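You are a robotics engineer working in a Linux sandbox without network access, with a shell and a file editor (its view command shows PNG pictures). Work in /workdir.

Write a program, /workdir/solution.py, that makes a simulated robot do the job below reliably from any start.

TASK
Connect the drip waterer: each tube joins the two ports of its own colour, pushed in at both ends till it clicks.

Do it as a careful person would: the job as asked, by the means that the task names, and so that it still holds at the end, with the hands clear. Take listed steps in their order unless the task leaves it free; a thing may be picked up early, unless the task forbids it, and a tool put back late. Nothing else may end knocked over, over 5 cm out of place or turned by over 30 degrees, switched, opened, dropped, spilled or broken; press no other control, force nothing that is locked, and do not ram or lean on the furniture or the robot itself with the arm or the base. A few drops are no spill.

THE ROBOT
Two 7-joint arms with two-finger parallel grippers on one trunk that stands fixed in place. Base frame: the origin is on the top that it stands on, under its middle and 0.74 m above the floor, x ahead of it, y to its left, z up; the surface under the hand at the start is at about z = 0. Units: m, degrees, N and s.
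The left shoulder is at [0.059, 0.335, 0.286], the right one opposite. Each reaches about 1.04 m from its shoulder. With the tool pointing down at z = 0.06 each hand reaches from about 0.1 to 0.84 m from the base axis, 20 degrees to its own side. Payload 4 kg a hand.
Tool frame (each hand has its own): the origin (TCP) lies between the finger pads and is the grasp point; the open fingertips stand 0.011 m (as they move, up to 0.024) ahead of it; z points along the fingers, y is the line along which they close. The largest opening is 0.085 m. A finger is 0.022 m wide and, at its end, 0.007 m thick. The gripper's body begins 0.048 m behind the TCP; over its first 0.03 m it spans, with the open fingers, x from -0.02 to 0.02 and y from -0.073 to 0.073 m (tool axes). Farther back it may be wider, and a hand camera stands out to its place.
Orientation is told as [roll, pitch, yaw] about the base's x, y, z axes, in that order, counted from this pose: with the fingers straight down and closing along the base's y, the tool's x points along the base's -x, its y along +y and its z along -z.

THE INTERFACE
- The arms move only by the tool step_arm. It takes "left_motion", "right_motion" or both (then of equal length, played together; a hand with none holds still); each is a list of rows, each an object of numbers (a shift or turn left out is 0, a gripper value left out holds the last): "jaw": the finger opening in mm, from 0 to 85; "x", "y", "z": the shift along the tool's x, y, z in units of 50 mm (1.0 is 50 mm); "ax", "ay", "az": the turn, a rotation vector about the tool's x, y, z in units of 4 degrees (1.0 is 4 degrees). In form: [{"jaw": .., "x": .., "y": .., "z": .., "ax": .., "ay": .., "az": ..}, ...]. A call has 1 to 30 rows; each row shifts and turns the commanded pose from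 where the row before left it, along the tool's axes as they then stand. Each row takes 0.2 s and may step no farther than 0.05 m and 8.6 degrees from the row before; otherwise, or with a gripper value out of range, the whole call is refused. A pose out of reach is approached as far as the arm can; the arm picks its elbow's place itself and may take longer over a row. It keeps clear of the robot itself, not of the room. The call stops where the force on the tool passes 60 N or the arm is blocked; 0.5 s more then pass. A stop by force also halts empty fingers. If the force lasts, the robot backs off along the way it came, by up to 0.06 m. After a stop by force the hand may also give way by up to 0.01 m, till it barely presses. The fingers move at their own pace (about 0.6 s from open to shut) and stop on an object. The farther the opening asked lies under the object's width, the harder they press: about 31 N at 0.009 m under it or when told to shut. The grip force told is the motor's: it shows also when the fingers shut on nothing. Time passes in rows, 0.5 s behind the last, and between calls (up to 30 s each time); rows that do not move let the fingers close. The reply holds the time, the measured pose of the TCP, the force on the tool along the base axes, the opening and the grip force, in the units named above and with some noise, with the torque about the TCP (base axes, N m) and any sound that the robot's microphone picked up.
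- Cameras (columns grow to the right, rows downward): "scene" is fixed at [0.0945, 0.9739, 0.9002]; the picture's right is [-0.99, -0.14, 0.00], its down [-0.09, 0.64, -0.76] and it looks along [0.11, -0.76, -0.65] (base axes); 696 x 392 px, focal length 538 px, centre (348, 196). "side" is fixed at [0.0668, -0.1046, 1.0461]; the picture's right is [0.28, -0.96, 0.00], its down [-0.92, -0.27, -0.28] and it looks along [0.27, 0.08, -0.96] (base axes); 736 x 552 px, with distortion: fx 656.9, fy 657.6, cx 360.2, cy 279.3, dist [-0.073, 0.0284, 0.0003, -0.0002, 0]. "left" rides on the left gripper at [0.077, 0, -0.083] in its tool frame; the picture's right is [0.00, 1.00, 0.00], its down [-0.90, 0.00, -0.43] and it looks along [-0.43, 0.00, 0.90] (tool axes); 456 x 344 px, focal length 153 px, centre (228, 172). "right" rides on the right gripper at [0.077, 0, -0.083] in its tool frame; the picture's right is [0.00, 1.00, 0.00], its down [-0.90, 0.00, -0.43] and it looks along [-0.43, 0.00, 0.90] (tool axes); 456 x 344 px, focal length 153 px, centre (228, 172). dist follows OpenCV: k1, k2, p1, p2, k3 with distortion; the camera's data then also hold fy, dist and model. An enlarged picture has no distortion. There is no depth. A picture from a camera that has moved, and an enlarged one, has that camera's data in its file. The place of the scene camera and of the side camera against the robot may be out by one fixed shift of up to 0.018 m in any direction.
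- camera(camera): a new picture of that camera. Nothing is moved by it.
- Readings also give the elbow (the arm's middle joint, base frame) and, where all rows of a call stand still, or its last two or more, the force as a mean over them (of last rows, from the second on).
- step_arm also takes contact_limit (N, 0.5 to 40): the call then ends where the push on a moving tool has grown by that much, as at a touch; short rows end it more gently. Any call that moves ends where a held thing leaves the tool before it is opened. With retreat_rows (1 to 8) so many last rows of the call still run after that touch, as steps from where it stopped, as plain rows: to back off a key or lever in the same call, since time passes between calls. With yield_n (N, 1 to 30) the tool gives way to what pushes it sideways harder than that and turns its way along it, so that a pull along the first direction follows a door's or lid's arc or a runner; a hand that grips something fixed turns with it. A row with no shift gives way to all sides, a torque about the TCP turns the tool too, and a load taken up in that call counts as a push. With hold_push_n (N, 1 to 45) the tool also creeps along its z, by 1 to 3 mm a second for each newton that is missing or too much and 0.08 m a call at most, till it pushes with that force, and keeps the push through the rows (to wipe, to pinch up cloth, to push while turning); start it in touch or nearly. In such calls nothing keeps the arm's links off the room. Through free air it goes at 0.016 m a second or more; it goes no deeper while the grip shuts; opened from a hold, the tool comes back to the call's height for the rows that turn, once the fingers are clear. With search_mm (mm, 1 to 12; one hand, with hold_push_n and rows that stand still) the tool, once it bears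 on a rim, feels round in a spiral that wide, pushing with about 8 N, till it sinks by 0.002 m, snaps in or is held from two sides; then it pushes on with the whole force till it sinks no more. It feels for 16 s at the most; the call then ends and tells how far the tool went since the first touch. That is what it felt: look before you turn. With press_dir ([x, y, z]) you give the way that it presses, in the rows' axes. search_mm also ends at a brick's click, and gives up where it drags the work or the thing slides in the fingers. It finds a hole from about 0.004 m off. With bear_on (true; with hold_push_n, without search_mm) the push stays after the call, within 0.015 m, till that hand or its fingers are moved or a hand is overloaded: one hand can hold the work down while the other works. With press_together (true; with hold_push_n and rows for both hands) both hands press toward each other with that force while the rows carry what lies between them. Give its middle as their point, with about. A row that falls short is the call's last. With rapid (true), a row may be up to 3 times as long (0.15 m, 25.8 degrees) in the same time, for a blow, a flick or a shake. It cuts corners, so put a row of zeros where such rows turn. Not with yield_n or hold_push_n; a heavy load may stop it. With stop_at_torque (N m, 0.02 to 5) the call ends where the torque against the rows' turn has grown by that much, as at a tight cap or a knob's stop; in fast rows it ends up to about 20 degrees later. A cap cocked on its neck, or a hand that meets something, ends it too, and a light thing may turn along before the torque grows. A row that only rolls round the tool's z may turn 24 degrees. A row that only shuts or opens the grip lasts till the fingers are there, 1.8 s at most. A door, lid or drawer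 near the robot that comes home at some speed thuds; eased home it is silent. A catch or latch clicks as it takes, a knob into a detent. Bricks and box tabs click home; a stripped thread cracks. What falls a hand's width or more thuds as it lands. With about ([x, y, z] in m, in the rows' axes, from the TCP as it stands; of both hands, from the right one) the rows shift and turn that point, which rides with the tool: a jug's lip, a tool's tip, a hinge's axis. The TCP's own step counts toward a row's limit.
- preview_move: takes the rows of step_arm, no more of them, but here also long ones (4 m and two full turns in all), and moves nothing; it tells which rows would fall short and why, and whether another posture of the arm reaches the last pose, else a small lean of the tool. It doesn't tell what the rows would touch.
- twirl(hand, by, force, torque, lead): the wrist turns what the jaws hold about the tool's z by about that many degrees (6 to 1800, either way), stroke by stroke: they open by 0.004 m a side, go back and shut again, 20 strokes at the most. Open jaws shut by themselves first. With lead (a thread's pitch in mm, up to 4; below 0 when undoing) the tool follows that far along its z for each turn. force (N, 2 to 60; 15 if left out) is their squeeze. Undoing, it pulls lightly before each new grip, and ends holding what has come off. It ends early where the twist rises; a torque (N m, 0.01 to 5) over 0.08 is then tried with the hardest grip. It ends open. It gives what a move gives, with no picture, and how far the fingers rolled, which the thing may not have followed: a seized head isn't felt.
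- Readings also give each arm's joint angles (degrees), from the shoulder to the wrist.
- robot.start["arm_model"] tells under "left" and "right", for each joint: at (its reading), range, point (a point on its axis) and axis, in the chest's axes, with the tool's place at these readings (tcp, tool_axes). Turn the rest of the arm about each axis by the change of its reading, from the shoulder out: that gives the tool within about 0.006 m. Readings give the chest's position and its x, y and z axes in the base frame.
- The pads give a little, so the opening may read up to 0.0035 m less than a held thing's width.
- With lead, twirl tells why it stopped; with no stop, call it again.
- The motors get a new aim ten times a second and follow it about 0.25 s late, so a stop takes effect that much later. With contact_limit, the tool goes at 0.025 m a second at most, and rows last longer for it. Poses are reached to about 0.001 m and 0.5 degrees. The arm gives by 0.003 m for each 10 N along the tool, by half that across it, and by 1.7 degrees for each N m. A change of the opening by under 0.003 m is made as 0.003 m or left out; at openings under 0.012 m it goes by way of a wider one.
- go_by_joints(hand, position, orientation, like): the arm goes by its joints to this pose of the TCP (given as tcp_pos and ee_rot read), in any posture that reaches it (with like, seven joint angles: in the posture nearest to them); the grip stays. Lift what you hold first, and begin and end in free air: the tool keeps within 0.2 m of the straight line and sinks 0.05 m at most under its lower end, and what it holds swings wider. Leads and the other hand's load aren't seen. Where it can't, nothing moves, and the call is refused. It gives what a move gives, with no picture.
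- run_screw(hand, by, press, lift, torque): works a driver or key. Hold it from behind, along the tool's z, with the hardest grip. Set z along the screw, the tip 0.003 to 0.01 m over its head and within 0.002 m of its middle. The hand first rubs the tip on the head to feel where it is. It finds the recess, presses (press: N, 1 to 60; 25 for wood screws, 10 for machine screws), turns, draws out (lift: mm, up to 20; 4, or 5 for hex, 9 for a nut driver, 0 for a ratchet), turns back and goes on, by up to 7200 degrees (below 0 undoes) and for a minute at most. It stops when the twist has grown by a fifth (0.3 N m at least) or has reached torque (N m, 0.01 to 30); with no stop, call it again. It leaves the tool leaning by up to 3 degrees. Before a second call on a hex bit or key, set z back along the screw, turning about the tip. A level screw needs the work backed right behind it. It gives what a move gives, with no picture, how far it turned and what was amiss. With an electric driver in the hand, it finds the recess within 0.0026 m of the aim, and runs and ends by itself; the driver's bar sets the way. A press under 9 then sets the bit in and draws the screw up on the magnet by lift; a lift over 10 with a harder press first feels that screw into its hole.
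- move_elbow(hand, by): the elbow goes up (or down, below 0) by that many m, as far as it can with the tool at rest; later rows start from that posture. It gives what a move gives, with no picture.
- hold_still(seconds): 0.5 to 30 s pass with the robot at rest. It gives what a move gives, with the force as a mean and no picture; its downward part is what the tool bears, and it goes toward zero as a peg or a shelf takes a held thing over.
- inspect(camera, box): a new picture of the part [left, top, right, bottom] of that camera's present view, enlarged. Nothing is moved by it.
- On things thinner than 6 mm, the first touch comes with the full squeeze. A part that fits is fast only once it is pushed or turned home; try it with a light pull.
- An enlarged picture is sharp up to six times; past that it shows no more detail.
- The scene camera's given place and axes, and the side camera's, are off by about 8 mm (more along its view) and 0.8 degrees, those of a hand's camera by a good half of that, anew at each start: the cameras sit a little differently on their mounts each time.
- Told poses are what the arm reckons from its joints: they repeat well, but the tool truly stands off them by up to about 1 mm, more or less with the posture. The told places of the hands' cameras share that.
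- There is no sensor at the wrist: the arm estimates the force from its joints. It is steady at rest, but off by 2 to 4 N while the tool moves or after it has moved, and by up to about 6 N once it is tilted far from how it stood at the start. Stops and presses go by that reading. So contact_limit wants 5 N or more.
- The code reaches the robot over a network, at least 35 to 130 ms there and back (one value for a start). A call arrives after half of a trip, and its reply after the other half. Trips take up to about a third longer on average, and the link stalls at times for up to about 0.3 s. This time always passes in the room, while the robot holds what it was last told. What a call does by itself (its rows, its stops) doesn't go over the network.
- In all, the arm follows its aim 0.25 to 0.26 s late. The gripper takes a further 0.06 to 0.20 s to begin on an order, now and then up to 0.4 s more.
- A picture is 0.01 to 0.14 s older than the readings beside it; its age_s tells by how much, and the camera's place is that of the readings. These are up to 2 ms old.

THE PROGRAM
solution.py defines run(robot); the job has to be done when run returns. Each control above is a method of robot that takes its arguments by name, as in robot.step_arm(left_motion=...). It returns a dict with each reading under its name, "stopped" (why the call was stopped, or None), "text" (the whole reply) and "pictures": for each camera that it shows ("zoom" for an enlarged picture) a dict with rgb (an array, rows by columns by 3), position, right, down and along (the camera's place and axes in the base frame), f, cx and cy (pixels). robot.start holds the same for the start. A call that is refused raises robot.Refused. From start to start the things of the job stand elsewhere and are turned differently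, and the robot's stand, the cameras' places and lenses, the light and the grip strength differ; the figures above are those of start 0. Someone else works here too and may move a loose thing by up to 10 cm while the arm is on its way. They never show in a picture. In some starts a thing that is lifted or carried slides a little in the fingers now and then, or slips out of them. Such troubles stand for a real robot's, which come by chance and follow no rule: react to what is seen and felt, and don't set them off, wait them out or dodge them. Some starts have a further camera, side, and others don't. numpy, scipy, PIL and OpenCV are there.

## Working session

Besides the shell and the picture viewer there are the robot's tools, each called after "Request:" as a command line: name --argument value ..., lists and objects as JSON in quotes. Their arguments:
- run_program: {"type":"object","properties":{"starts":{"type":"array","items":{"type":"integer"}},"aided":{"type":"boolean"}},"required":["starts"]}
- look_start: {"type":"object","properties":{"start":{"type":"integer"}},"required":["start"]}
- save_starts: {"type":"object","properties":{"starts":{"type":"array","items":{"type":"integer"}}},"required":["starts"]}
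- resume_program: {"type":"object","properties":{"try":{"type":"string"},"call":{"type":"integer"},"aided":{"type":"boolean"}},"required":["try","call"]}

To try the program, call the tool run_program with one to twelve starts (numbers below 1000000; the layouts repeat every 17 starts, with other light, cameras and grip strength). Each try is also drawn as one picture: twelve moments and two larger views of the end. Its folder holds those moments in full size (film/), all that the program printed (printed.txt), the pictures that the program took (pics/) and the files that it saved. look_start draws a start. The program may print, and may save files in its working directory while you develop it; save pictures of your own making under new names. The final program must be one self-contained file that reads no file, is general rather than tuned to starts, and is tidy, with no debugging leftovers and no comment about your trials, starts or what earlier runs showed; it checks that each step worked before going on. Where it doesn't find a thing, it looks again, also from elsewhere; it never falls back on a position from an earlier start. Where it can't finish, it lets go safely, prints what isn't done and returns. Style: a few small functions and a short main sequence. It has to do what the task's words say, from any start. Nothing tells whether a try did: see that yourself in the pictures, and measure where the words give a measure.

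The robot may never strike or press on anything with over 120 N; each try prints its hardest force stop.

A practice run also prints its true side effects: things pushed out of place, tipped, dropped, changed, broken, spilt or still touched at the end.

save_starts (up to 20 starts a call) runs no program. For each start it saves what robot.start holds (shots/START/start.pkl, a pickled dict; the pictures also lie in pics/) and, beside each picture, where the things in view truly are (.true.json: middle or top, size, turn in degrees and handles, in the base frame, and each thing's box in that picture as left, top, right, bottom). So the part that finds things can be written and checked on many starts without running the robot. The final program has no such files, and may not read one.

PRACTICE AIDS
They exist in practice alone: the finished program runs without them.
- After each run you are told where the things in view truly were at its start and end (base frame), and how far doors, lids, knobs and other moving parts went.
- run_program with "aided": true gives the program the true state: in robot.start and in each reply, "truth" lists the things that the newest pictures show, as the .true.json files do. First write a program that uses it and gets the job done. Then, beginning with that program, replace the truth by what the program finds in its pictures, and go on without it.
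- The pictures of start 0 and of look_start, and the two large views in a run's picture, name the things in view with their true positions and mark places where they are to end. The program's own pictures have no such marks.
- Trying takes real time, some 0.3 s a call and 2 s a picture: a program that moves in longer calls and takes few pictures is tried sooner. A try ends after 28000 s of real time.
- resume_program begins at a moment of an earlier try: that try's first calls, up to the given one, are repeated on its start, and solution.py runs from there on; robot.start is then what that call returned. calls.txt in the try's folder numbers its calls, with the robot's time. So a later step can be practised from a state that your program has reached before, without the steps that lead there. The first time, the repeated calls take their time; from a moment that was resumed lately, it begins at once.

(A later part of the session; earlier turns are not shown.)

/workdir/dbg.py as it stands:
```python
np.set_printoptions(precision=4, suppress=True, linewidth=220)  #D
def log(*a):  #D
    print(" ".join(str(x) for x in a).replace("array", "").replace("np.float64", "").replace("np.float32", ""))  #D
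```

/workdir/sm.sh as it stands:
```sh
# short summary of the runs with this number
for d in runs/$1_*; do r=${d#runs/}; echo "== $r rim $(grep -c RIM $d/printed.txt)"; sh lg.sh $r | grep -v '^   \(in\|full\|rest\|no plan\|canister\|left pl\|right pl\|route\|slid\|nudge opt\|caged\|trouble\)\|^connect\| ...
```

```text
                                                                                                                                                                                                                                                                                                                                                                                                                                                                                                                                                                                                                                                                                                                                                                                                                                                                                                                                                                                                                                                                                                                                                                                                                                                                                                                                                                                                                                                                                                                                                                                                                                                                                                                                                                                                                                                                                                                                                                                                                                                                                                                                                             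                                                                                                                                                                                                                                                                                                                                                                                            
Every tube has clicked home at both ends.

start 132: the program ran to its end; ended at 704 s after 497 calls; force stops 0; side effects: none; picture: runs/036_start132/film.png
truly, at the start (base frame, m): red tube middle [0.265, 0.091, 0.003]; red coupler middle [0.278, 0.37, 0.007], turned -5.0 degrees; red coupler middle [0.253, -0.188, 0.007], turned -5.0 degrees; blue tube middle [0.345, 0.008, 0.003]; blue coupler middle [0.347, 0.257, 0.007], turned -2.0 degrees; blue coupler middle [0.314, -0.239, 0.007], turned -20.0 degrees; green tube middle [0.297, -0.145, 0.004]; green coupler middle [0.317, 0.038, 0.007], turned -4.0 degrees; green coupler middle [0.279, -0.328, 0.007], turned -5.0 degrees; yellow tube middle [0.377, -0.231, 0.004]; yellow coupler middle [0.431, -0.086, 0.007], turned -22.0 degrees; yellow coupler middle [0.323, -0.376, 0.007], turned -22.0 degrees; white tube middle [0.384, 0.168, 0.004]; white coupler middle [0.398, 0.312, 0.007], turned -7.0 degrees; white coupler middle [0.369, 0.024, 0.007], turned -7.0 degrees; water canister middle [0.572, 0.139, 0.083], turned -89.0 degrees
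truly, at the end (base frame, m): red tube middle [0.404, 0.145, 0.018]; red coupler middle [0.546, 0.341, 0.036], turned -65.0 degrees; red coupler middle [0.469, -0.055, 0.036], turned -92.0 degrees; blue tube middle [0.406, 0.125, 0.014]; blue coupler middle [0.559, 0.262, 0.036], turned 101.0 degrees; blue coupler middle [0.469, -0.015, 0.036], turned 14.0 degrees; green tube middle [0.373, -0.209, 0.025]; green coupler middle [0.469, -0.095, 0.036], turned -101.0 degrees; green coupler middle [0.435, -0.328, 0.036], turned -94.0 degrees; yellow tube middle [0.377, -0.19, 0.021]; yellow coupler middle [0.469, -0.135, 0.036], turned 123.0 degrees; yellow coupler middle [0.443, -0.248, 0.036], turned -94.0 degrees; white tube middle [0.385, 0.072, 0.025]; white coupler middle [0.447, 0.136, 0.036], turned -90.0 degrees; white coupler middle [0.469, 0.025, 0.036], turned 90.0 degrees
                                                                                                                                                                                                                                                                                                                                                                                                                                                                                                                                                                                                                                                                                                                                                                                                                                                                                                                                                                                                                                                                                                                                                                                                                                                                                                                                                                                                                                                                                                                                                             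                                                                                                                                                                                                                                                                                                                                                                                                                                                                                                                                                                                                                                                                                                                                                                                                                                                                                                                                                                                            
Every tube has clicked home at both ends.

start 133: the program ran to its end; ended at 785 s after 530 calls; force stops 0; side effects: none; picture: runs/036_start133/film.png
truly, at the start (base frame, m): red tube middle [0.233, -0.074, 0.003]; red coupler middle [0.228, 0.206, 0.007], turned -1.0 degrees; red coupler middle [0.239, -0.353, 0.007], turned -1.0 degrees; blue tube middle [0.358, 0.051, 0.005]; blue coupler middle [0.307, 0.295, 0.007], turned 4.0 degrees; blue coupler middle [0.435, -0.185, 0.008], turned 116.0 degrees; green tube middle [0.287, -0.077, 0.004]; green coupler middle [0.318, 0.104, 0.007], turned -11.0 degrees; green coupler middle [0.256, -0.259, 0.007], turned -11.0 degrees; yellow tube middle [0.371, -0.204, 0.004]; yellow coupler middle [0.423, -0.059, 0.007], turned -31.0 degrees;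 yellow coupler middle [0.32, -0.35, 0.007], turned -23.0 degrees; white tube middle [0.434, 0.264, 0.004]; white coupler middle [0.413, 0.407, 0.007], turned 7.0 degrees; white coupler middle [0.454, 0.121, 0.007], turned 7.0 degrees; silver dragon planter middle [0.54, -0.278, 0.077], turned -89.0 degrees
truly, at the end (base frame, m): red tube middle [0.367, 0.141, 0.017]; red coupler middle [0.474, 0.349, 0.036], turned -81.0 degrees; red coupler middle [0.469, -0.055, 0.036], turned 51.0 degrees; blue tube middle [0.368, 0.115, 0.015]; blue coupler middle [0.488, 0.27, 0.036], turned 105.0 degrees; blue coupler middle [0.469, -0.015, 0.036], turned 101.0 degrees; green tube middle [0.387, -0.212, 0.026]; green coupler middle [0.469, -0.095, 0.036], turned -19.0 degrees; green coupler middle [0.466, -0.32, 0.036], turned -86.0 degrees; yellow tube middle [0.388, -0.194, 0.021]; yellow coupler middle [0.469, -0.135, 0.036], turned 154.0 degrees; yellow coupler middle [0.464, -0.24, 0.036], turned -88.0 degrees; white tube middle [0.398, 0.085, 0.027]; white coupler middle [0.47, 0.156, 0.036], turned -89.0 degrees; white coupler middle [0.469, 0.025, 0.036], turned 42.0 degrees
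                                                                                                                                                                                                                                                                                                                                                                                                                                                                                                                                                                                                                                                                                                                                                                                                                                                                                                                                                                                                                                                                                                                                                                                                                                                                                                                                                                                                                                                                                                                                                                                                                                                                                                                                                                                                                                                                                                                                                                                                                                                                                                                                                                                                                                                                                                                                                                                                                                                                                                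                                                         
Every tube has clicked home at both ends.

start 134: the program ran to its end; ended at 881 s after 601 calls; force stops 0; side effects: none; picture: runs/036_start134/film.png
truly, at the start (base frame, m): red tube middle [0.262, 0.133, 0.005]; red coupler middle [0.296, 0.41, 0.007], turned -9.0 degrees; red coupler middle [0.226, -0.144, 0.007], turned -11.0 degrees; blue tube middle [0.249, -0.068, 0.003]; blue coupler middle [0.209, 0.178, 0.007], turned 5.0 degrees; blue coupler middle [0.278, -0.315, 0.007], turned 8.0 degrees; green tube middle [0.377, -0.2, 0.004]; green coupler middle [0.439, -0.029, 0.007], turned -13.0 degrees; green coupler middle [0.318, -0.372, 0.007], turned -9.0 degrees; yellow tube middle [0.375, -0.187, 0.006]; yellow coupler middle [0.379, -0.032, 0.007], turned -8.0 degrees; yellow coupler middle [0.378, -0.341, 0.007], turned 146.0 degrees; white tube middle [0.354, 0.209, 0.004]; white coupler middle [0.357, 0.354, 0.007], turned -3.0 degrees; white coupler middle [0.35, 0.065, 0.007], turned -3.0 degrees; silver dragon planter middle [0.512, -0.278, 0.077], turned -105.0 degrees
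truly, at the end (base frame, m): red tube middle [0.392, 0.141, 0.017]; red coupler middle [0.525, 0.345, 0.036], turned -92.0 degrees; red coupler middle [0.469, -0.055, 0.036], turned -84.0 degrees; blue tube middle [0.4, 0.123, 0.015]; blue coupler middle [0.548, 0.268, 0.036], turned 109.0 degrees; blue coupler middle [0.469, -0.015, 0.036], turned -3.0 degrees; green tube middle [0.365, -0.188, 0.018]; green coupler middle [0.469, -0.095, 0.036], turned -145.0 degrees; green coupler middle [0.429, -0.297, 0.036], turned -103.0 degrees; yellow tube middle [0.378, -0.173, 0.024]; yellow coupler middle [0.47, -0.135, 0.036], turned 91.0 degrees; yellow coupler middle [0.449, -0.22, 0.036], turned -105.0 degrees; white tube middle [0.397, 0.08, 0.025]; white coupler middle [0.47, 0.148, 0.036], turned -103.0 degrees; white coupler middle [0.469, 0.025, 0.036], turned -68.0 degrees
                                                                                                                                                                                                                                                                                                                                                                                                                                                                                                                                                                                                                                                                                                                                                                                                                                                                                                                                                                                                                                                                                                                                                                                                                                                                                                                                                                                                                                                                                                                                                               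                                                                                                                                                                                                                                                                                                                                                                                                                                                                                                                                                                                                                                                                                                                                                                                                                                                                                                                                                                                          
Every tube has clicked home at both ends.

start 135: the program ran to its end; ended at 1071 s after 760 calls; force stops 0; side effects: none; picture: runs/036_start135/film.png
truly, at the start (base frame, m): red tube middle [0.241, 0.073, 0.003]; red coupler middle [0.268, 0.351, 0.007], turned -8.0 degrees; red coupler middle [0.194, -0.202, 0.007], turned -8.0 degrees; blue tube middle [0.239, -0.018, 0.006]; blue coupler middle [0.213, 0.23, 0.007], turned 110.0 degrees; blue coupler middle [0.272, -0.264, 0.007], turned 4.0 degrees; green tube middle [0.369, -0.248, 0.004]; green coupler middle [0.333, -0.067, 0.007], turned 10.0 degrees; green coupler middle [0.405, -0.429, 0.007], turned 10.0 degrees; yellow tube middle [0.439, -0.145, 0.004]; yellow coupler middle [0.451, 0.009, 0.007], turned -6.0 degrees; yellow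 coupler middle [0.426, -0.299, 0.007], turned -6.0 degrees; white tube middle [0.241, 0.11, 0.006]; white coupler middle [0.309, 0.236, 0.007], turned 131.0 degrees; white coupler middle [0.177, -0.018, 0.007], turned -23.0 degrees; silver dragon planter middle [0.657, -0.166, 0.077], turned -83.0 degrees
truly, at the end (base frame, m): red tube middle [0.416, 0.153, 0.014]; red coupler middle [0.553, 0.361, 0.036], turned -68.0 degrees; red coupler middle [0.469, -0.055, 0.036], turned 47.0 degrees; blue tube middle [0.417, 0.13, 0.029]; blue coupler middle [0.571, 0.283, 0.036], turned 103.0 degrees; blue coupler middle [0.469, -0.015, 0.036], turned 3.0 degrees; green tube middle [0.469, -0.214, 0.029]; green coupler middle [0.469, -0.095, 0.036], turned 145.0 degrees; green coupler middle [0.606, -0.27, 0.036], turned -62.0 degrees; yellow tube middle [0.456, -0.205, 0.021]; yellow coupler middle [0.469, -0.135, 0.036], turned -96.0 degrees; yellow coupler middle [0.569, -0.199, 0.036], turned -57.0 degrees; white tube middle [0.379, 0.079, 0.025]; white coupler middle [0.43, 0.149, 0.036], turned -95.0 degrees; white coupler middle [0.469, 0.025, 0.036], turned 88.0 degrees
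                                                                                                                                                                                                                                                                                                                                                                                                                                                                                                                                                                                                                                                                                                                                                                                                                                                                                                                                                                                                                                                                                                                                                                                                                                                                                                                                                                                                                                                                                                                                                                                                                                                                                                                                                                                                                                                                                                                                                                                                                                                                                                                                                                                                                                                                                                                                                                                                                                                                                                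                                                         
Every tube has clicked home at both ends.
```

```bash
cd /workdir; ls; cat build.sh; wc -l p1.py p2.py p3.py dbg.py solution.py; sh sm.sh 036 | head -200
```

```text
build.sh
core.py
core2.py
dbg.py
ed.py
lg.sh
lib0.py
main_t.py
mont.py
p1.py
p2.py
p3.py
pics
runs
shots
sm.sh
solution.py
start0
t_16.py
t_a.py
t_cal.py
t_cal2.py
t_cast.py
t_col.py
t_cont.py
t_corner.py
t_crowd.py
t_dim.py
t_hold.py
t_hold2.py
t_hop.py
t_lay.py
t_leaf.py
t_map.py
t_mend.py
t_mirror.py
t_open.py
t_pano.py
t_pics.py
t_pl.py
t_plan.py
t_push.py
t_reach.py
t_relay.py
t_rim.py
t_ring.py
t_state.py
t_stress.py
t_sur.py
t_svc.py
t_top.py
t_veil.py
t_wb.py
t_yaw.py
tmp
tools_geo.py
tools_io.py
tools_kin.py
tools_montage.py
tools_run.py
cat p1.py dbg.py p2.py p3.py > solution.py
   508 p1.py
   166 p2.py
   639 p3.py
     3 dbg.py
  1316 solution.py
  2632 total
== 036_start104 rim 0
   nudge from [  0.5659  -0.2314 -13.0457] to [ 0.5515 -0.2648  2.9543] [-193.   -7.    0.]
shift green [ 0.4321 -0.0197] 76 right [ 0.4219 -0.0838] [-99. -10.   0.] 13 0
shift blue [ 0.4019 -0.1617] -88 left [ 0.3808 -0.0287] [102.   0.   0.] 13 0
shift white [0.3621 0.2411] 84 left [0.3621 0.2411] [84.  0.  0.] 22 0.0051
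   down [0.0642 0.6023 3.9   ] [ 0.2  1.2 -0.4]
Setback: the fingers met something on their way down
shift white [0.3558 0.2429] 84 left [0.3565 0.1882] [94. 10.  0.] 13 0
shift white [0.3339 0.1956] 74 left [0.3339 0.1956] [74.  0.  0.] 22 0.0051
   again 9.6 0.54
== 036_start120 rim 0
   weak survey ['right planter', 'left planter', 'pump'] [('blue', ([ 0.4289, -0.2218]), -66, (0.55)), ('blue'
   traced [('blue', ([ 0.4288, -0.2188]), -70)]
shift green [0.333  0.0014] 78 left [0.333  0.0014] [78.  0.  0.] 22 0.0051
== 036_start121 rim 0
   nudge from [  0.5683  -0.2308 -12.8096] to [ 0.56   -0.2676  3.1904] [-193.   -7.    0.]
shift green [ 0.4322 -0.0187] 80 left [ 0.43   -0.1728] [90. 10.  0.] 13 0
shift green [ 0.4148 -0.1075] 70 left [ 0.4148 -0.1075] [70. 10.  0.] 22 0.0051
shift blue [ 0.4246 -0.1645] -87 right [ 0.4198 -0.0797] [-262.  -10.    0.] 13 0
shift white [0.366  0.2385] 84 left [0.3632 0.2036] [89.  0.  0.] 13 0
shift white [0.365  0.2098] 66 left [0.365  0.2098] [66.  0.  0.] 22 0.0051
   again 10.5 0.56
Setback: the coupler sits askew in the fingers
== 036_start126 rim 0
   nudge from [  0.5671  -0.1822 -32.665 ] to [ 0.5576 -0.2495 -8.665 ] [-33.   7.   0.]
shift yellow [ 0.3879 -0.368 ] -90 right [ 0.3887 -0.1068] [-85.  10.   0.] 13 0
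shift red [0.144  0.3161] 98 right [0.1654 0.2033] [-257.   10.    0.] 13 0
== 036_start127 rim 0
shift white [ 0.4401 -0.0402] -46 right [ 0.4073 -0.0096] [-36.   0.   0.] 13 0
shift blue [0.263  0.2192] 63 right [0.263  0.2192] [-117.    0.    0.] 22 0.0051
   pushed [-2.1 -0.3 -0.2] [-2.7 -3.1 -1.6] None
shift red [0.2294 0.3975] 101 left [0.2294 0.3975] [101.  10.  15.] 22 0
   again 4.4 0.63
== 036_start130 rim 0
shift yellow [0.4382 0.0757] 98 left [0.4382 0.0757] [98.  0.  0.] 22 0
shift blue [ 0.4003 -0.1529] -81 right [ 0.3907 -0.0987] [-76.  10.   0.] 13 0
shift red [0.1866 0.3438] 94 right [0.1866 0.3438] [-266.   20.   15.] 22 0
== 036_start131 rim 0
shift yellow [ 0.2803 -0.0602] 121 left [ 0.2803 -0.0602] [121.  10.   0.] 22 0.0051
shift blue [ 0.247  -0.1198] -106 right [ 0.247  -0.1198] [-106.   10.    0.] 22 0.0051
   down [-0.0167  0.8249  4.7545] [-0.6 -0.1  0.3]
Setback: the fingers met something on their way down
shift blue [ 0.2458 -0.119 ] -107 right [ 0.2458 -0.119 ] [-107.   10.    0.] 22 0.0051
shift green [ 0.4157 -0.2467] -76 left [ 0.4072 -0.2127] [104.   0.   0.] 13 0
   pushed [-2.4  0.2  0.3] [-5.8  4.6  2. ] None
== 036_start132 rim 0
   again -2.3 0.52
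== 036_start133 rim 1
shift green [ 0.2562 -0.2575] -100 left [ 0.2562 -0.2575] [260.  10.   0.] 22 0.0051
== 036_start134 rim 0
shift blue [ 0.2884 -0.1384] -111 right [ 0.2884 -0.1384] [-111.   10.    0.] 22 0.0051
   down [0.3605 2.0638 9.0545] [-1.3  0.4  2. ]
Setback: the fingers met something on their way down
shift blue [ 0.2882 -0.1391] -111 right [ 0.2882 -0.1391] [-111.   10.    0.] 22 0.0051
   down [0.7561 0.9662 9.1545] [-0.8  0.5  2.6]
Setback: the fingers met something on their way down
shift blue [ 0.289  -0.1389] -109 right [0.3417 0.017 ] [-109.    0.    0.] 13 0
shift green [ 0.4403 -0.0328] 41 left [ 0.4151 -0.057 ] [51. 10.  0.] 13 0
== 036_start135 rim 1
   nudge from [ 0.5804  0.295  23.2964] to [ 0.5774  0.3456 15.2964] [23.  7.  0.]
     > stopped in row 18 (left hand): the held thing left the tool; the commanded pose  None [0.5758 0.4232 0.
Setback: the left planter did not come along
   nudge from [ 0.5934 -0.1729  6.0486] to [ 0.5945 -0.2399 30.0486] [-174.   -7.    0.]
   pushed [-2.1 -0.9  0.8] [-7.8 -3.5 -0.8] None
   pushed [-3.5  0.4  1.8] [-0.7 -2.6 -1.1] None
Setback: the blue coupler did not click home
The yellow tube has come out of the right planter.
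   weak survey ['left planter', 'pump'] [('yellow', ([ 0.5836, -0.2274]), 15, (0.73)), ('yellow', ([ 0.4373, -
   traced []
Setback: the coupler does not lie as it seemed to
shift yellow [ 0.5794 -0.2276] 179 right [ 0.5794 -0.2276] [-1.  0.  0.] 22 0.0051
Setback: the coupler does not lie as it seemed to
   weak survey ['left planter', 'pump'] [('yellow', ([ 0.5698, -0.2266]), 28, (0.62)), ('yellow', ([ 0.4425, -
   traced []
reseat yellow right planter right 16
     > None pop [ 0.538  -0.2128  0.0584] [ 1.7 -1.4 -0.2] 911.2
== 036_start138 rim 0
   nudge from [  0.5653  -0.2322 -13.3935] to [ 0.5567 -0.269   2.6065] [-193.   -7.    0.]
shift green [ 0.4303 -0.0279] 83 right [ 0.4218 -0.1124] [-97. -10.   0.] 13 0
   weak survey ['canister', 'right planter', 'left planter', 'pump'] [('blue', ([ 0.4062, -0.161 ]), -93, (0.5
   traced [('blue', ([ 0.4058, -0.1527]), -57)]
shift blue [ 0.4058 -0.1527] -57 right [ 0.4058 -0.1527] [-57.  10.   0.] 22 0.0051
Setback: the coupler does not lie as it seemed to
   weak survey ['canister', 'right planter', 'left planter', 'pump'] [('blue', ([ 0.4073, -0.1617]), -95, (0.5
   traced [('blue', ([ 0.4067, -0.1542]), -57)]
shift blue [ 0.4067 -0.1542] -57 right [ 0.4067 -0.1542] [-57.   0.   0.] 22 0.0051
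Setback: the coupler does not lie as it seemed to
   weak survey ['canister', 'right planter', 'left planter', 'pump'] [('blue', ([ 0.407 , -0.1619]), -94, (0.5
   traced [('blue', ([ 0.4077, -0.1535]), -52)]
   weak survey ['canister', 'right planter', 'left planter', 'pump'] [('blue', ([ 0.4073, -0.1617]), -94, (0.5
   traced [('blue', ([ 0.4067, -0.1541]), -57)]
shift blue [ 0.4067 -0.1541] -57 left [ 0.3797 -0.0251] [108.   0.   0.] 13 0
   down [ 0.359  -0.2992  5.3   ] [ 0.7 -1.7  2.3]
Setback: the fingers met something on their way down
   weak survey ['canister', 'right planter', 'left planter', 'pump'] [('blue', ([ 0.4063, -0.1608]), -94, (0.5
   traced [('blue', ([ 0.4059, -0.1525]), -57)]
shift blue [ 0.4059 -0.1525] -57 left [ 0.3749 -0.014 ] [108.   0.   0.] 13 0
shift white [0.3761 0.239 ] 77 left [0.3761 0.239 ] [77.  0.  0.] 22 0.0051
   again 21.6 0.45
Setback: it slipped out of the fingers
shift white [0.3293 0.2075] 76 left [0.3293 0.2075] [76.  0.  0.] 22 0.0051
   down [-0.0299 -0.5279  3.6   ] [ 1.4 -2.4  4.9]
Setback: the fingers met something on their way down
shift white [0.3316 0.2053] 76 left [0.3316 0.2053] [76. 10.  0.] 22 0.0051
   again 3.3 0.57
   pushed [-5.7 -1.3  0.9] [-3.1 -2.8  0.5] None
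shift blue [ 0.3578 -0.0927] -61 left [ 0.3578 -0.0927] [119.   0.   0.] 22 0.0051
```

```bash
cd /workdir; cat p1.py
```

```text
"""Connect the drip waterer: push both couplers of every tube into the two ports of its colour.

Lengths are in metres and angles in degrees. A lean is (yaw, tilt, roll) of a hand; a pose is (x, y, yaw).
"""
import copy
import itertools
from collections import Counter, namedtuple
from contextlib import contextmanager

import cv2
import numpy as np
from scipy import ndimage
from scipy.optimize import least_squares, minimize
from scipy.spatial.transform import Rotation

UP = np.array([0.0, 0.0, 1.0])
FINGERS_DOWN = np.diag([-1.0, 1.0, -1.0])
# Hue and its spread for each tube, shortest first, so that later tubes lie round the earlier ones.
HUES = {"white": None, "yellow": (52, 15), "blue": (223, 16), "green": (131, 25), "red": (0, 12)}
PORT_HEIGHT, RING_OUTER, RING_INNER = 0.036, 0.0147, 0.0059
COUPLER_RADIUS, COUPLER_HALF, STEM_LENGTH, TUBE_RADIUS = 0.0075, 0.012, 0.011, 0.003
RIM_OFFSET, RIM_WIDTH, SOIL_HEIGHT = 0.076, 0.008, 0.0685

End = namedtuple("End", "colour centre yaw")
# How a coupler sits in the fingers: its middle in the tool's axes, and the tilt of the hand at which it is level.
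Hold = namedtuple("Hold", "offset tilt")


class Setback(Exception):
    """A step did not work; the hand lets go and the job is looked over again."""


# ---------------------------------------------------------------- geometry

def heading(yaw):
    return np.array([np.cos(np.radians(yaw)), np.sin(np.radians(yaw)), 0.0])


def frame(yaw):
    """Rows: ahead, left and up for something that faces along yaw."""
    return np.array([heading(yaw), heading(yaw + 90), UP])


def attitude(yaw, tilt, roll):
    """Tool axes for a hand that faces along yaw, leans back by tilt and rolls about that heading."""
    return Rotation.from_euler("yxz", [-tilt, roll, yaw], degrees=True).as_matrix() @ FINGERS_DOWN


def ramp(x, zero, one):
    return np.clip((x - zero) / (one - zero), 0, 1)


def lattice(*axes):
    return np.stack(np.meshgrid(*axes, indexing="ij"), -1).reshape(-1, len(axes))


def circles(yaw, radii, angles):
    """Points (angles by radii by 3) on upright circles that face along yaw; angle 0 is the top."""
    angles = np.radians(angles)[:, None]
    return (np.cos(angles) * UP - np.sin(angles) * heading(yaw + 90))[:, None] * np.asarray(radii)[:, None]


def barrel(*sections):
    """Corners of an eight-sided body along x, from its (x, half width) sections."""
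    angles = np.radians(np.arange(22.5, 360, 45))
    return np.array([[x, r * 1.082 * np.cos(a), r * 1.082 * np.sin(a)] for x, r in sections for a in angles])


BODY = barrel((-0.012, 0.0065), (-0.011, 0.0075), (0.011, 0.0075), (0.012, 0.0065))
BOOT = barrel((-0.020, 0.0037), (-0.012, 0.0046))
STEM = barrel((0.012, 0.0028), (0.022, 0.0028), (0.023, 0.002))
TAIL = barrel((-0.040, 0.008), (-0.020, 0.0037))


def facet_edges():
    """The edges of a coupler that show from behind, and last three lines across its smooth top, as pairs of points."""
    def rim(x, radius, first=-67.5, last=67.5):
        angles = np.radians(np.arange(first, last + 1, 45))
        return np.c_[np.full(len(angles), x), radius * np.sin(angles), radius * np.cos(angles)]

    rear, front = rim(-0.011, 0.0081), rim(0.011, 0.0081)
    lines = [rear, front, (rear[1], front[1]), (rear[2], front[2]), rim(-0.011, 0.0081, 112.5, 157.5), rim(-0.011, 0.0081, -157.5, -112.5),
             rim(-0.012, 0.007), rim(-0.02, 0.0039, -45, 45), rim(-0.02, 0.0039, 80, 125), rim(-0.02, 0.0039, -125, -80), rim(-0.008, 0.0081)]
    return np.array([pair for line in lines for pair in zip(line, line[1:])])


EDGES = facet_edges()


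class Station:
    """A thing with ports. Its pose is that of the middle of the face that bears them, looking into it."""

    def __init__(self, name, ports, blocks, least_tilt=10, fixed=False):
        self.name, self.ports, self.least_tilt, self.fixed = name, ports, least_tilt, fixed
        self.blocks = [((near, -half, 0), (far, half, top)) for near, far, half, top in blocks]
        self.joined, self.failures = set(), Counter()
        self.pose = self.home = None
        self.handled = False

    def open_ports(self):
        return [colour for colour in self.ports if colour not in self.joined]

    def update(self, pose, colours):
        """Take over a newly seen pose if the station has moved; home is where it stood before the robot moved it."""
        moved = np.inf if self.pose is None else max(np.linalg.norm(self.port(c, pose) - self.port(c)) for c in colours)
        if moved > 0.025 and not self.handled:
            self.home = pose
        if not self.fixed and (moved > 0.004 or abs(pose[2] - self.pose[2]) > 1.5):
            log("  ", self.name, "at", pose, "was", self.pose, "" if self.handled or moved < 0.015 or moved > 1 else "SOMEONE")  #D
            self.pose = pose
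        self.handled = False

    def at(self, local, pose=None):
        """Points given in this station's own axes, as places in the room."""
        x, y, yaw = self.pose if pose is None else pose
        return np.asarray(local) @ frame(yaw) + [x, y, 0]

    def port(self, colour, pose=None):
        return self.at([0, self.ports[colour], PORT_HEIGHT], pose)

    def boxes(self):
        plugs = [((-0.032, self.ports[c] - COUPLER_RADIUS, PORT_HEIGHT - COUPLER_RADIUS),
                  (0, self.ports[c] + COUPLER_RADIUS, PORT_HEIGHT + COUPLER_RADIUS)) for c in self.joined]
        return np.array(self.blocks + plugs)

    def gap(self, points, pose=None):
        """The least distance from these points to the station; below zero where one is inside."""
        x, y, yaw = self.pose if pose is None else pose
        local = ((points - [x, y, 0]) @ frame(yaw).T)[:, None]
        boxes = self.boxes()
        beyond = np.maximum(boxes[:, 0] - local, local - boxes[:, 1])
        return (np.linalg.norm(np.maximum(beyond, 0), axis=-1) + np.minimum(beyond.max(-1), 0)).min()


def make_stations():
    """The kit: where each port sits to the left of its face's middle, and blocks (near, far, half width, top)."""
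    planter = [(0, 0.13, 0.08, 0.075), (0.03, 0.13, 0.08, 0.155)]
    return [Station("pump", {"white": 0.08, "blue": 0.04, "red": 0.0, "green": -0.04, "yellow": -0.08}, [(0, 0.075, 0.104, 0.072)], fixed=True),
            Station("canister", {"white": 0.0}, [(0, 0.23, 0.055, 0.128), (0.01, 0.21, 0.025, 0.166)], least_tilt=25),
            Station("left planter", {"red": 0.04, "blue": -0.04}, planter),
            Station("right planter", {"yellow": 0.04, "green": -0.04}, planter)]


# ---------------------------------------------------------------- seeing

def values_at(image, pixels):
    """An image's values between its pixels; zero outside it."""
    flat = np.resize((pixels - 0.5).astype(np.float32), (pixels.size // 2048 + 1, 1024, 2))
    values = cv2.remap(np.asarray(image, np.float32), flat, None, cv2.INTER_LINEAR)
    return values.reshape(-1, *image.shape[2:])[:pixels.size // 2].reshape(pixels.shape[:-1] + image.shape[2:])


def white_balance(rgb):
    """The gains that undo a hand camera's dimness and its colour cast, judged by the bluish black gripper at the foot of its picture."""
    pixels = rgb[len(rgb) * 3 // 4:].reshape(-1, 3).astype(np.float32)
    dark = pixels[np.argsort(pixels.sum(1))][len(pixels) // 7:len(pixels) * 3 // 7]
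    gains = np.float32([1.015, 1.0, 1.1]) / (dark.mean(0) + 0.1)
    return gains / gains.min() * np.float32(np.clip(90 / (np.median(rgb[:len(rgb) // 2]) + 1), 1, 3))


class View:
    """A hand camera's picture, with its pose corrected for how the camera sits on its mount."""

    def __init__(self, picture, mount):
        self.picture, self.rgb, self.tints = picture, picture["rgb"], {}
        told = np.column_stack([picture["right"], picture["down"], picture["along"]])
        self.origin = picture["position"] + told @ mount[:3]
        self.axes = (Rotation.from_matrix(told) * Rotation.from_rotvec(mount[3:])).as_matrix()
        self.f, self.centre = picture["f"], np.array([picture["cx"], picture["cy"]])

    def project(self, points):
        local = (points - self.origin) @ self.axes
        return self.centre + self.f * local[..., :2] / np.maximum(local[..., 2:], 1e-3)

    def onto(self, pixels, point, normal):
        """Where the rays through these pixels meet a plane."""
        flat = (pixels - self.centre) / self.f
        rays = np.concatenate([flat, np.ones_like(flat[..., :1])], -1) @ self.axes.T
        return self.origin + rays * ((point - self.origin) @ normal / (rays @ normal))[..., None]

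    def sample(self, image, points):
        """Values of an image of this view at points in the room."""
        return values_at(image, self.project(points))

    def tint(self, colour):
        """How much each pixel looks like this colour, from 0 to 1."""
        if not self.tints:
            smooth = cv2.GaussianBlur(np.minimum(self.rgb / 255, 1), (0, 0), 0.7)
            hue, saturation, value = cv2.split(cv2.cvtColor(smooth, cv2.COLOR_RGB2HSV))
            for name, band in HUES.items():
                if band is None:
                    self.tints[name] = ramp(saturation, 0.28, 0.18) * ramp(value, 0.25, 0.40)
                else:
                    off = np.abs((hue - band[0] + 180) % 360 - 180)
                    self.tints[name] = ramp(off, band[1] + 3, band[1] - 3) * ramp(saturation, 0.25, 0.42) * ramp(value, 0.06, 0.12)
        return self.tints[colour]

    def blank(self, station):
        """Take a station out of the tints, so that it is not mistaken for anything else."""
        for (low, high), colour in itertools.product(station.boxes(), HUES):
            corners = self.project(station.at(lattice(*zip(low - 0.002, high + 0.002))))
            cv2.fillConvexPoly(self.tint(colour), cv2.convexHull(corners.astype(np.int32)), 0)

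    def mended(self):
        """A copy in which each tint is filled in where another tube lies across it."""
        view, disc = copy.copy(self), cv2.getStructuringElement(cv2.MORPH_ELLIPSE, (15, 15))
        coloured = cv2.dilate(tube_map(self, HUES), np.ones((3, 3)))
        view.tints = {colour: np.minimum(cv2.morphologyEx(tube_map(self, [colour]), cv2.MORPH_CLOSE, disc), coloured) for colour in HUES}
        return view


def spot_rings(view, colour):
    """The likeliest open ports of this colour in a picture, as (score, centre)."""
    tint = view.tint(colour)
    places = lattice(np.arange(0.3, 0.72, 0.002), np.arange(-0.48, 0.48, 0.002), [PORT_HEIGHT])
    places = places[(view.sample(tint, places[:, None] + [0.01 * UP, -0.01 * UP]) > 0.3).all(1)]
    places = places[view.sample(view.rgb, places).max(1) < 0.8 * view.sample(view.rgb, places + 0.01 * UP).max(1)]
    if len(places) == 0:
        return []
    scores = np.zeros(len(places))
    for yaw in range(-30, 31, 10):
        points = places[:, None, None] + circles(yaw, [0.002, 0.0085, 0.012, 0.019], np.arange(0, 360, 30))
        rgb, coloured = view.sample(view.rgb, points), view.sample(tint, points)
        paint = np.median(rgb[:, :, 1:3], (1, 2), keepdims=True) + 1
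        alike = (coloured * ramp(np.linalg.norm(rgb - paint, axis=-1) / np.linalg.norm(paint, axis=-1), 0.35, 0.15)).mean(1)
        scores = np.maximum(scores, coloured[..., 1:3].mean((1, 2)) * (1 - alike[:, 0]) * (1 - alike[:, 3]))
    found = []
    while scores.max() > 0.55 and len(found) < 4:
        found.append((scores.max(), places[scores.argmax()]))
        scores[np.linalg.norm(places - found[-1][1], axis=1) < 0.02] = 0
    return found


def ring_edges(view, centre, yaw):
    """Pixels on the outer and inner rim of a port's ring, and the radius that each should have."""
    angles = np.arange(0, 360, 7.5)
    paint = np.median(view.sample(view.rgb, centre + circles(yaw, [0.009, 0.011], angles)), (0, 1))
    pixels, radii = [], []
    for radius, span in ((RING_OUTER, 0.0035), (RING_INNER, -0.002)):
        points = centre + circles(yaw, radius + np.linspace(-span, span, 41), angles)
        change = np.linalg.norm(view.sample(view.rgb, points) - paint, axis=-1)
        slope = ndimage.gaussian_filter1d(change, 2.5, axis=1, order=1)
        k = slope.argmax(1)
        sound = (k > 2) & (k < 38) & (change[:, 0] < 0.3 * np.linalg.norm(paint)) & (slope.max(1) > 0.8)
        pixels.append(view.project(points[np.arange(len(k)), k])[sound])
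        radii.append(np.full(sound.sum(), radius))
    return np.concatenate(pixels), np.concatenate(radii)


def ring_misfit(view, edges, centre, yaw):
    """How far, in millimetres, each of these edge pixels lies off its rim."""
    return (np.linalg.norm(view.onto(edges[0], centre, heading(yaw)) - centre, axis=1) - edges[1]) * 1000


def fit_rings(view, station, pose, centres):
    """A station's pose from the rims of its rings, given roughly as {colour: centre}, and the share of rim that fits.

    Blur makes a ring look narrower, so the radius of each rim is left a little free.
    """
    def misfit(x):
        rims = [ring_misfit(view, e, station.port(c, x[:3]), x[2]) - np.where(e[1] == RING_OUTER, x[3], x[4]) for c, e in edges.items()]
        return np.r_[np.concatenate(rims), x[3:] / 2]

    for _ in range(4):
        edges = {colour: ring_edges(view, centre, pose[2]) for colour, centre in centres.items()}
        if sum(len(radii) for _, radii in edges.values()) < 20:
            return pose, 0.0
        fit = least_squares(misfit, np.r_[pose, 0, 0], loss="soft_l1", f_scale=0.3, x_scale=[0.001, 0.001, 1, 1, 1])
        pose, centres = fit.x[:3], {colour: station.port(colour, fit.x[:3]) for colour in centres}
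    return pose, (np.abs(fit.fun[:-2]) < 1.0).sum() / (96 * len(centres))


def locate(view, station):
    """The pose of a station from its open ports in a picture, and the colours of the ports seen."""
    rings = [(colour, score, centre) for colour in station.open_ports() for score, centre in spot_rings(view, colour)
             if station.pose is None or np.linalg.norm(centre - station.port(colour)) < (0.005 if station.fixed else 0.15)]
    best = (0.0, None, {})
    for colour, _, centre in rings:
        def fellows(pose):
            return {c: other for c, _, other in rings if np.linalg.norm(other - station.port(c, pose)) < 0.007}

        poses = [np.r_[(centre - station.ports[colour] * heading(yaw + 90))[:2], yaw] for yaw in sorted(range(-44, 45, 2), key=abs)]
        pose = max(poses, key=lambda p: len(fellows(p)))
        centres = fellows(pose)
        if len(centres) >= len(best[2]):
            pose, share = fit_rings(view, station, pose, centres)
            if share > 0.4 and abs(pose[2]) < 60 and share * len(centres) > best[0]:
                best = (share * len(centres), pose, centres)
    return best[1], list(best[2])


def plug_cover(view, station, colour):
    """How much of the place just before a port shows its colour: near 1 with a coupler in it, near 0 without."""
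    patch = lattice(-np.arange(0.012, 0.031, 0.002), np.arange(-0.006, 0.0061, 0.002), [0]) @ frame(station.pose[2])
    return view.sample(view.tint(colour), station.port(colour) + patch).mean()


def shows_open(view, station, colour):
    return plug_cover(view, station, colour) < 0.35 and any(np.linalg.norm(c - station.port(colour)) < 0.025 for _, c in spot_rings(view, colour))


def fit_mount(views, pump, fingers):
    """How a camera sits on its mount, and the pump's pose, from views of its open ports taken from several sides.

    fingers is a view of the hand's own fingers, with the point between their tips.
    """
    sightings, (top, slant) = [], mirror_line(*fingers)
    for k, view in enumerate(views):
        for colour in pump.open_ports():
            for centre in [c for _, c in spot_rings(view, colour) if np.linalg.norm(c - pump.port(colour)) < 0.03][:1]:
                for _ in range(3):
                    edges = ring_edges(view, centre, pump.pose[2])
                    centre = least_squares(lambda c: np.r_[ring_misfit(view, edges, c, pump.pose[2]), c - centre], centre,
                                           loss="soft_l1", f_scale=0.3, x_scale=0.001).x
                if len(edges[1]) > 50:
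                    sightings.append((k, colour, edges))
    if len({k for k, _, _ in sightings}) < 4:
        raise Setback("the pump's rings were not seen from enough sides")

    def misfit(x):
        mount, pose, slack = x[:6], x[6:9], x[9:].reshape(-1, 3)
        moved = [View(view.picture, mount) for view in views]
        rims = np.concatenate([ring_misfit(moved[k], edges, pump.port(c, pose) + slack[k], pose[2]) for k, c, edges in sightings])
        aside = View(fingers[0].picture, mount).project(fingers[1]) @ [1, -slant] - top
        return np.r_[rims / (1 + (rims / 0.6) ** 2) ** 0.25, aside * 3, mount[:3] * 200, mount[3:] * 100, slack.ravel() * 2000]

    scale = np.r_[[0.001] * 3, [0.005] * 3, 0.001, 0.001, 1, [0.001] * 3 * len(views)]
    x = least_squares(misfit, np.r_[np.zeros(6), pump.pose, np.zeros(3 * len(views))], x_scale=scale, xtol=1e-4, ftol=1e-4).x
    log("   mount", x[:9], len(sightings), np.abs(x[9:]).max())  #D
    return x[:6], x[6:9]


def mirror_line(view, middle):
    """The line of a picture in which the fingers, with this point between them, are mirror images: (column at the top, slant)."""
    column, row = np.round(view.project(middle)).astype(int)
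    grey = cv2.GaussianBlur(view.rgb.mean(2), (0, 0), 1.2)
    slope, rows = np.clip(np.gradient(grey, axis=1), -4, 4), np.arange(row - 20, min(row + 120, len(grey)))[:, None]

    def likeness(line):
        middles = (line[0] + line[1] * rows).astype(int)
        left, right = (slope[rows, np.clip(middles + side * np.arange(45, 110), 0, slope.shape[1] - 1)] for side in (-1, 1))
        return -(left * right).sum()

    lines = lattice(column + np.arange(-90, 91), np.arange(-0.2, 0.201, 0.02))
    return max(((through - slant * row, slant) for through, slant in lines), key=likeness)


def coupler_match(view, colour, centre, yaw):
    """How well a coupler at this place explains the picture: (outline, dark stem), each from 0 to 1."""
    shapes = [view.project(centre + part @ frame(yaw)) - 0.5 for part in (BODY, BOOT, STEM, TAIL)]
    halo = int(0.003 * view.f / max((centre - view.origin) @ view.axes[:, 2], 0.05)) + 1
    low = np.floor(np.vstack(shapes[:3]).min(0)).astype(int) - halo - 1
    high = np.ceil(np.vstack(shapes[:3]).max(0)).astype(int) + halo + 2
    if low.min() < 0 or high[0] > view.rgb.shape[1] or high[1] > view.rgb.shape[0]:
        return 0.0, 0.0
    window = np.s_[low[1]:high[1], low[0]:high[0]]
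    tint, grey = view.tint(colour)[window], view.rgb[window].max(2)
    scale = max(1, 160 // max(tint.shape))
    masks = []
    for shape in shapes:
        mask = np.zeros((tint.shape[0] * scale, tint.shape[1] * scale), np.uint8)
        corners = np.round(((shape - low + 0.5) * scale - 0.5) * 16).astype(np.int32)
        cv2.fillConvexPoly(mask, cv2.convexHull(corners), 255, cv2.LINE_AA, 4)
        masks.append(cv2.resize(mask, tint.shape[::-1], interpolation=cv2.INTER_AREA) / np.float32(255))
    solid = np.maximum(masks[0], masks[1])
    around = np.clip(cv2.dilate(solid, np.ones((2 * halo + 1,) * 2)) - np.maximum(solid, masks[3]), 0, 1)
    stem = np.clip(masks[2] - solid, 0, 1)
    dark = (1 - tint) * ramp(grey / ((grey * solid).sum() / solid.sum() + 1), 0.75, 0.45)
    return (tint * solid).sum() / (solid.sum() + (tint * around).sum()), (dark * stem).sum() / (stem.sum() + 1)


def fit_coupler(view, colour, near):
    """The coupler that lies on the table near a point, and how well it matches."""
    def match(x):
        centre = np.array([x[0], x[1], COUPLER_RADIUS])
        return np.dot(coupler_match(view, colour, centre, x[2]), [0.9, 0.1])

    def polish(yaw):
        start = np.array([near[0], near[1], yaw])
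        simplex = np.vstack([start, start + np.diag([0.002, 0.002, 8])])
        x = minimize(lambda x: -match(x), start, method="Nelder-Mead", options={"initial_simplex": simplex, "fatol": 2e-4, "xatol": 9}).x
        return End(colour, np.array([x[0], x[1], COUPLER_RADIUS]), (x[2] + 180) % 360 - 180), match(x)

    def tube_behind(end):
        line = np.linspace(0.022, 0.036, 8)[:, None] * heading(end.yaw)
        return (view.sample(view.tint(colour), end.centre - 0.002 * UP - line) - view.sample(view.tint(colour), end.centre + line)).mean()

    yaw = max(range(0, 360, 15), key=lambda yaw: match([near[0], near[1], yaw]))
    return max(polish(yaw), polish(yaw + 180), key=lambda fit: fit[1] + 0.2 * tube_behind(fit[0]))


def spot_couplers(view, colour):
    """What may be couplers of this colour on the table in a picture, as (end, match), the surest first."""
    xs, ys = np.arange(0.09, 0.62, 0.001), np.arange(-0.46, 0.46, 0.001)
    places = lattice(xs, ys, [COUPLER_RADIUS]).reshape(len(xs), len(ys), 3)
    depth = ndimage.distance_transform_edt(ndimage.binary_closing(view.sample(view.tint(colour), places) > 0.5))
    labels, _ = ndimage.label(depth > 5.5)
    found = []
    for k, box in enumerate(ndimage.find_objects(labels), 1):
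        core = labels[box] == k
        if depth[box][core].max() < 17 and max(core.shape) < 90:
            found.append(fit_coupler(view, colour, np.average(places[box][core], 0, (depth[box][core] - 5.5) ** 3)))
    return sorted(found, key=lambda fit: -fit[1])


def trace(view, end, count=27):
    """Follow a tube back from its coupler, also under other tubes: yields (point, yaw toward the coupler) at every centimetre."""
    tint, yaw = cv2.GaussianBlur(view.tint(end.colour), (0, 0), 1.5), end.yaw
    point = end.centre * [1, 1, 0] + TUBE_RADIUS * UP - 0.025 * heading(yaw)
    for _ in range(count):
        yield point, yaw
        for spread, reach in (45, np.arange(0.004, 0.025, 0.002)), (25, np.arange(0.025, 0.06, 0.002)):
            yaws = yaw + np.arange(-spread, spread + 1, 5)
            cover = view.sample(tint, point - np.array([heading(a) for a in yaws])[:, None] * reach[:, None]).mean(1)
            if cover.max() > 0.25:
                break
        else:
            return
        yaw = yaws[cover.argmax()]
        point = point - 0.01 * heading(yaw)


def far_end(view, end):
    """Roughly where the other end of a coupler's tube is, for when that is hidden; None if the tube can't be followed."""
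    seen_at = view.onto(view.project(end.centre), COUPLER_RADIUS * UP, UP)
    way = list(trace(view, end._replace(centre=seen_at), 60))
    if len(way) < 12:
        return None
    point, yaw = way[-3]
    return End(end.colour, (point - 0.004 * heading(yaw)) * [1, 1, 0] + COUPLER_RADIUS * UP, yaw % 360 - 180)


def centre_on_tube(view, colour, point, yaw):
    """The point on the middle line of a tube that runs along yaw near this point."""
    points = point + lattice([-0.004, 0, 0.004], np.arange(-0.012, 0.0121, 0.0005), [0]) @ frame(yaw)
    tint = view.sample(view.tint(colour), points) > 0.5
    if not 18 < tint.sum() < 60:
        raise Setback("the tube does not lie as it seemed to")
    return points[tint].mean(0)


def tube_map(view, colours):
    """Where tubes of these colours lie in a picture, without the fringes that blur makes."""
    tints = [view.tint(colour) for colour in colours] or [view.tint("white") * 0]
    return cv2.morphologyEx(np.max(tints, 0), cv2.MORPH_OPEN, np.ones((3, 3)))


def crosses(view, tubes, start, stop, height=2 * TUBE_RADIUS):
    """Whether a straight line at this height over the table meets one of these tubes."""
    points = np.linspace(start, stop, int(np.linalg.norm(stop - start) / 0.0015) + 2) * [1, 1, 0] + height * UP
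    return (view.sample(tubes, points) > 0.5).sum() >= 2


def crowded(view, others, centre, yaw, radius, jaw):
    """Whether another tube lies where the fingers would come down beside this point."""
    reach = np.arange(radius + 0.002, jaw / 2000 + 0.0085, 0.001)
    prints = lattice(np.arange(-0.014, 0.0141, 0.001), np.r_[-reach, reach], [0]) @ frame(yaw)
    return (view.sample(others, centre * [1, 1, 0] + 0.004 * UP + prints) > 0.5).sum() > 20


def edge_match(view, image, centres, axes, gap):
    """How well the edges of a coupler, at each of these places, lie on steps in an image."""
    corners = view.project(centres[:, None, None] + np.einsum("nij,ekj->neki", axes, EDGES))
    along = corners[:, :, 1:] - corners[:, :, :1]
    across = along[..., ::-1] * [gap, -gap] / np.linalg.norm(along, axis=-1, keepdims=True)
    pixels = corners[:, :, :1] + along * np.linspace(0.15, 0.85, 6)[:, None]
    steps = np.tanh(np.linalg.norm(values_at(image, pixels + across) - values_at(image, pixels - across), axis=-1) / 0.2).mean(2)
    return (steps[:, :-3].sum(1) - steps[:, -3:].sum(1)) / (len(EDGES) - 3)


def sight_hold(view, place, tool, hold):
    """How a coupler now sits in the fingers of a tool at this place, and how well that matches; hold is how it last sat."""
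    centre, axes = place + tool @ hold.offset, tool @ attitude(0, hold.tilt, 0).T
    ray = (centre - view.origin) / np.linalg.norm(centre - view.origin)
    shifts = np.array([np.cross(ray, axes[:, 1]), ray, axes[:, 1]]) / 1000
    coarse, fine = (cv2.GaussianBlur(np.log(view.rgb + 20), (0, 0), blur) for blur in (1.5, 1.0))

    def match(x, image, gap):
        turned = axes @ Rotation.from_euler("xy", x[:, 3:], degrees=True).as_matrix()
        return edge_match(view, image, centre + x[:, :3] @ shifts, turned, gap) - 0.002 * x[:, 1] ** 2

    def polish(x):
        options = {"initial_simplex": np.vstack([x, x + np.diag([0.3, 1.5, 0.3, 4, 2])]), "xatol": 0.1, "fatol": 1e-4}
        fit = minimize(lambda x: -match(x[None], fine, 1.5)[0], x, method="Nelder-Mead", options=options)
        return -fit.fun - 0.06 * (max(abs(fit.x[0]) / 2, abs(fit.x[4]) / 4) > 1), fit.x

    seeds = []
    for pitch in np.arange(-24, np.degrees(np.arccos(ray @ axes[:, 0])) - 12, 2):
        grid = lattice(np.arange(-9, 9.1, 0.4), [-3, 0, 3], [-0.8, 0, 0.8], np.arange(-20, 21, 8), [pitch])
        scores = match(grid, coarse, 2.5)
        seeds.append((scores.max() + (pitch == 0), grid[scores.argmax()]))
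    score, x = max((polish(x) for _, x in sorted(seeds, key=lambda seed: -seed[0])[:6]), key=lambda fit: fit[0])
    log("   hold", np.round(x, 1), round(score, 2))  #D
    return Hold(hold.offset + tool.T @ (x[:3] @ shifts), hold.tilt + x[4]), score


def sight_socket(view, colour, port, yaw, roll):
    """Where a port's socket is, seen through the gap between the fingers; None if it is not near that place."""
    shifts = lattice([0], np.arange(-0.009, 0.0091, 0.00025), np.arange(-0.006, 0.0061, 0.00025)) @ frame(yaw)
    around, top = np.arange(0, 360, 15), roll + np.arange(-24, 25, 6)
    pairs = np.vstack([circles(yaw, [RING_INNER - 0.0005, RING_INNER + 0.0005], around), circles(yaw, [0.0028, 0.0037], around),
                       circles(yaw, [RING_OUTER - 0.0005, RING_OUTER + 0.0005], top)])
    rgb = view.sample(view.rgb, port + shifts[:, None, None] + pairs)
    scores = np.tanh(np.linalg.norm(rgb[:, :, 0] - rgb[:, :, 1], axis=-1) / 40).mean(1)
    socket = port + shifts[scores.argmax()]
    painted = view.sample(view.tint(colour), socket + circles(yaw, [0.008, 0.010, 0.012], top)).mean()
    log("   socket", frame(yaw) @ (socket - port) * 1000, round(scores.max(), 2), round(painted, 2))  #D
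    return view.onto(view.project(socket), port, UP) if scores.max() > 0.45 and painted > 0.3 else None
```

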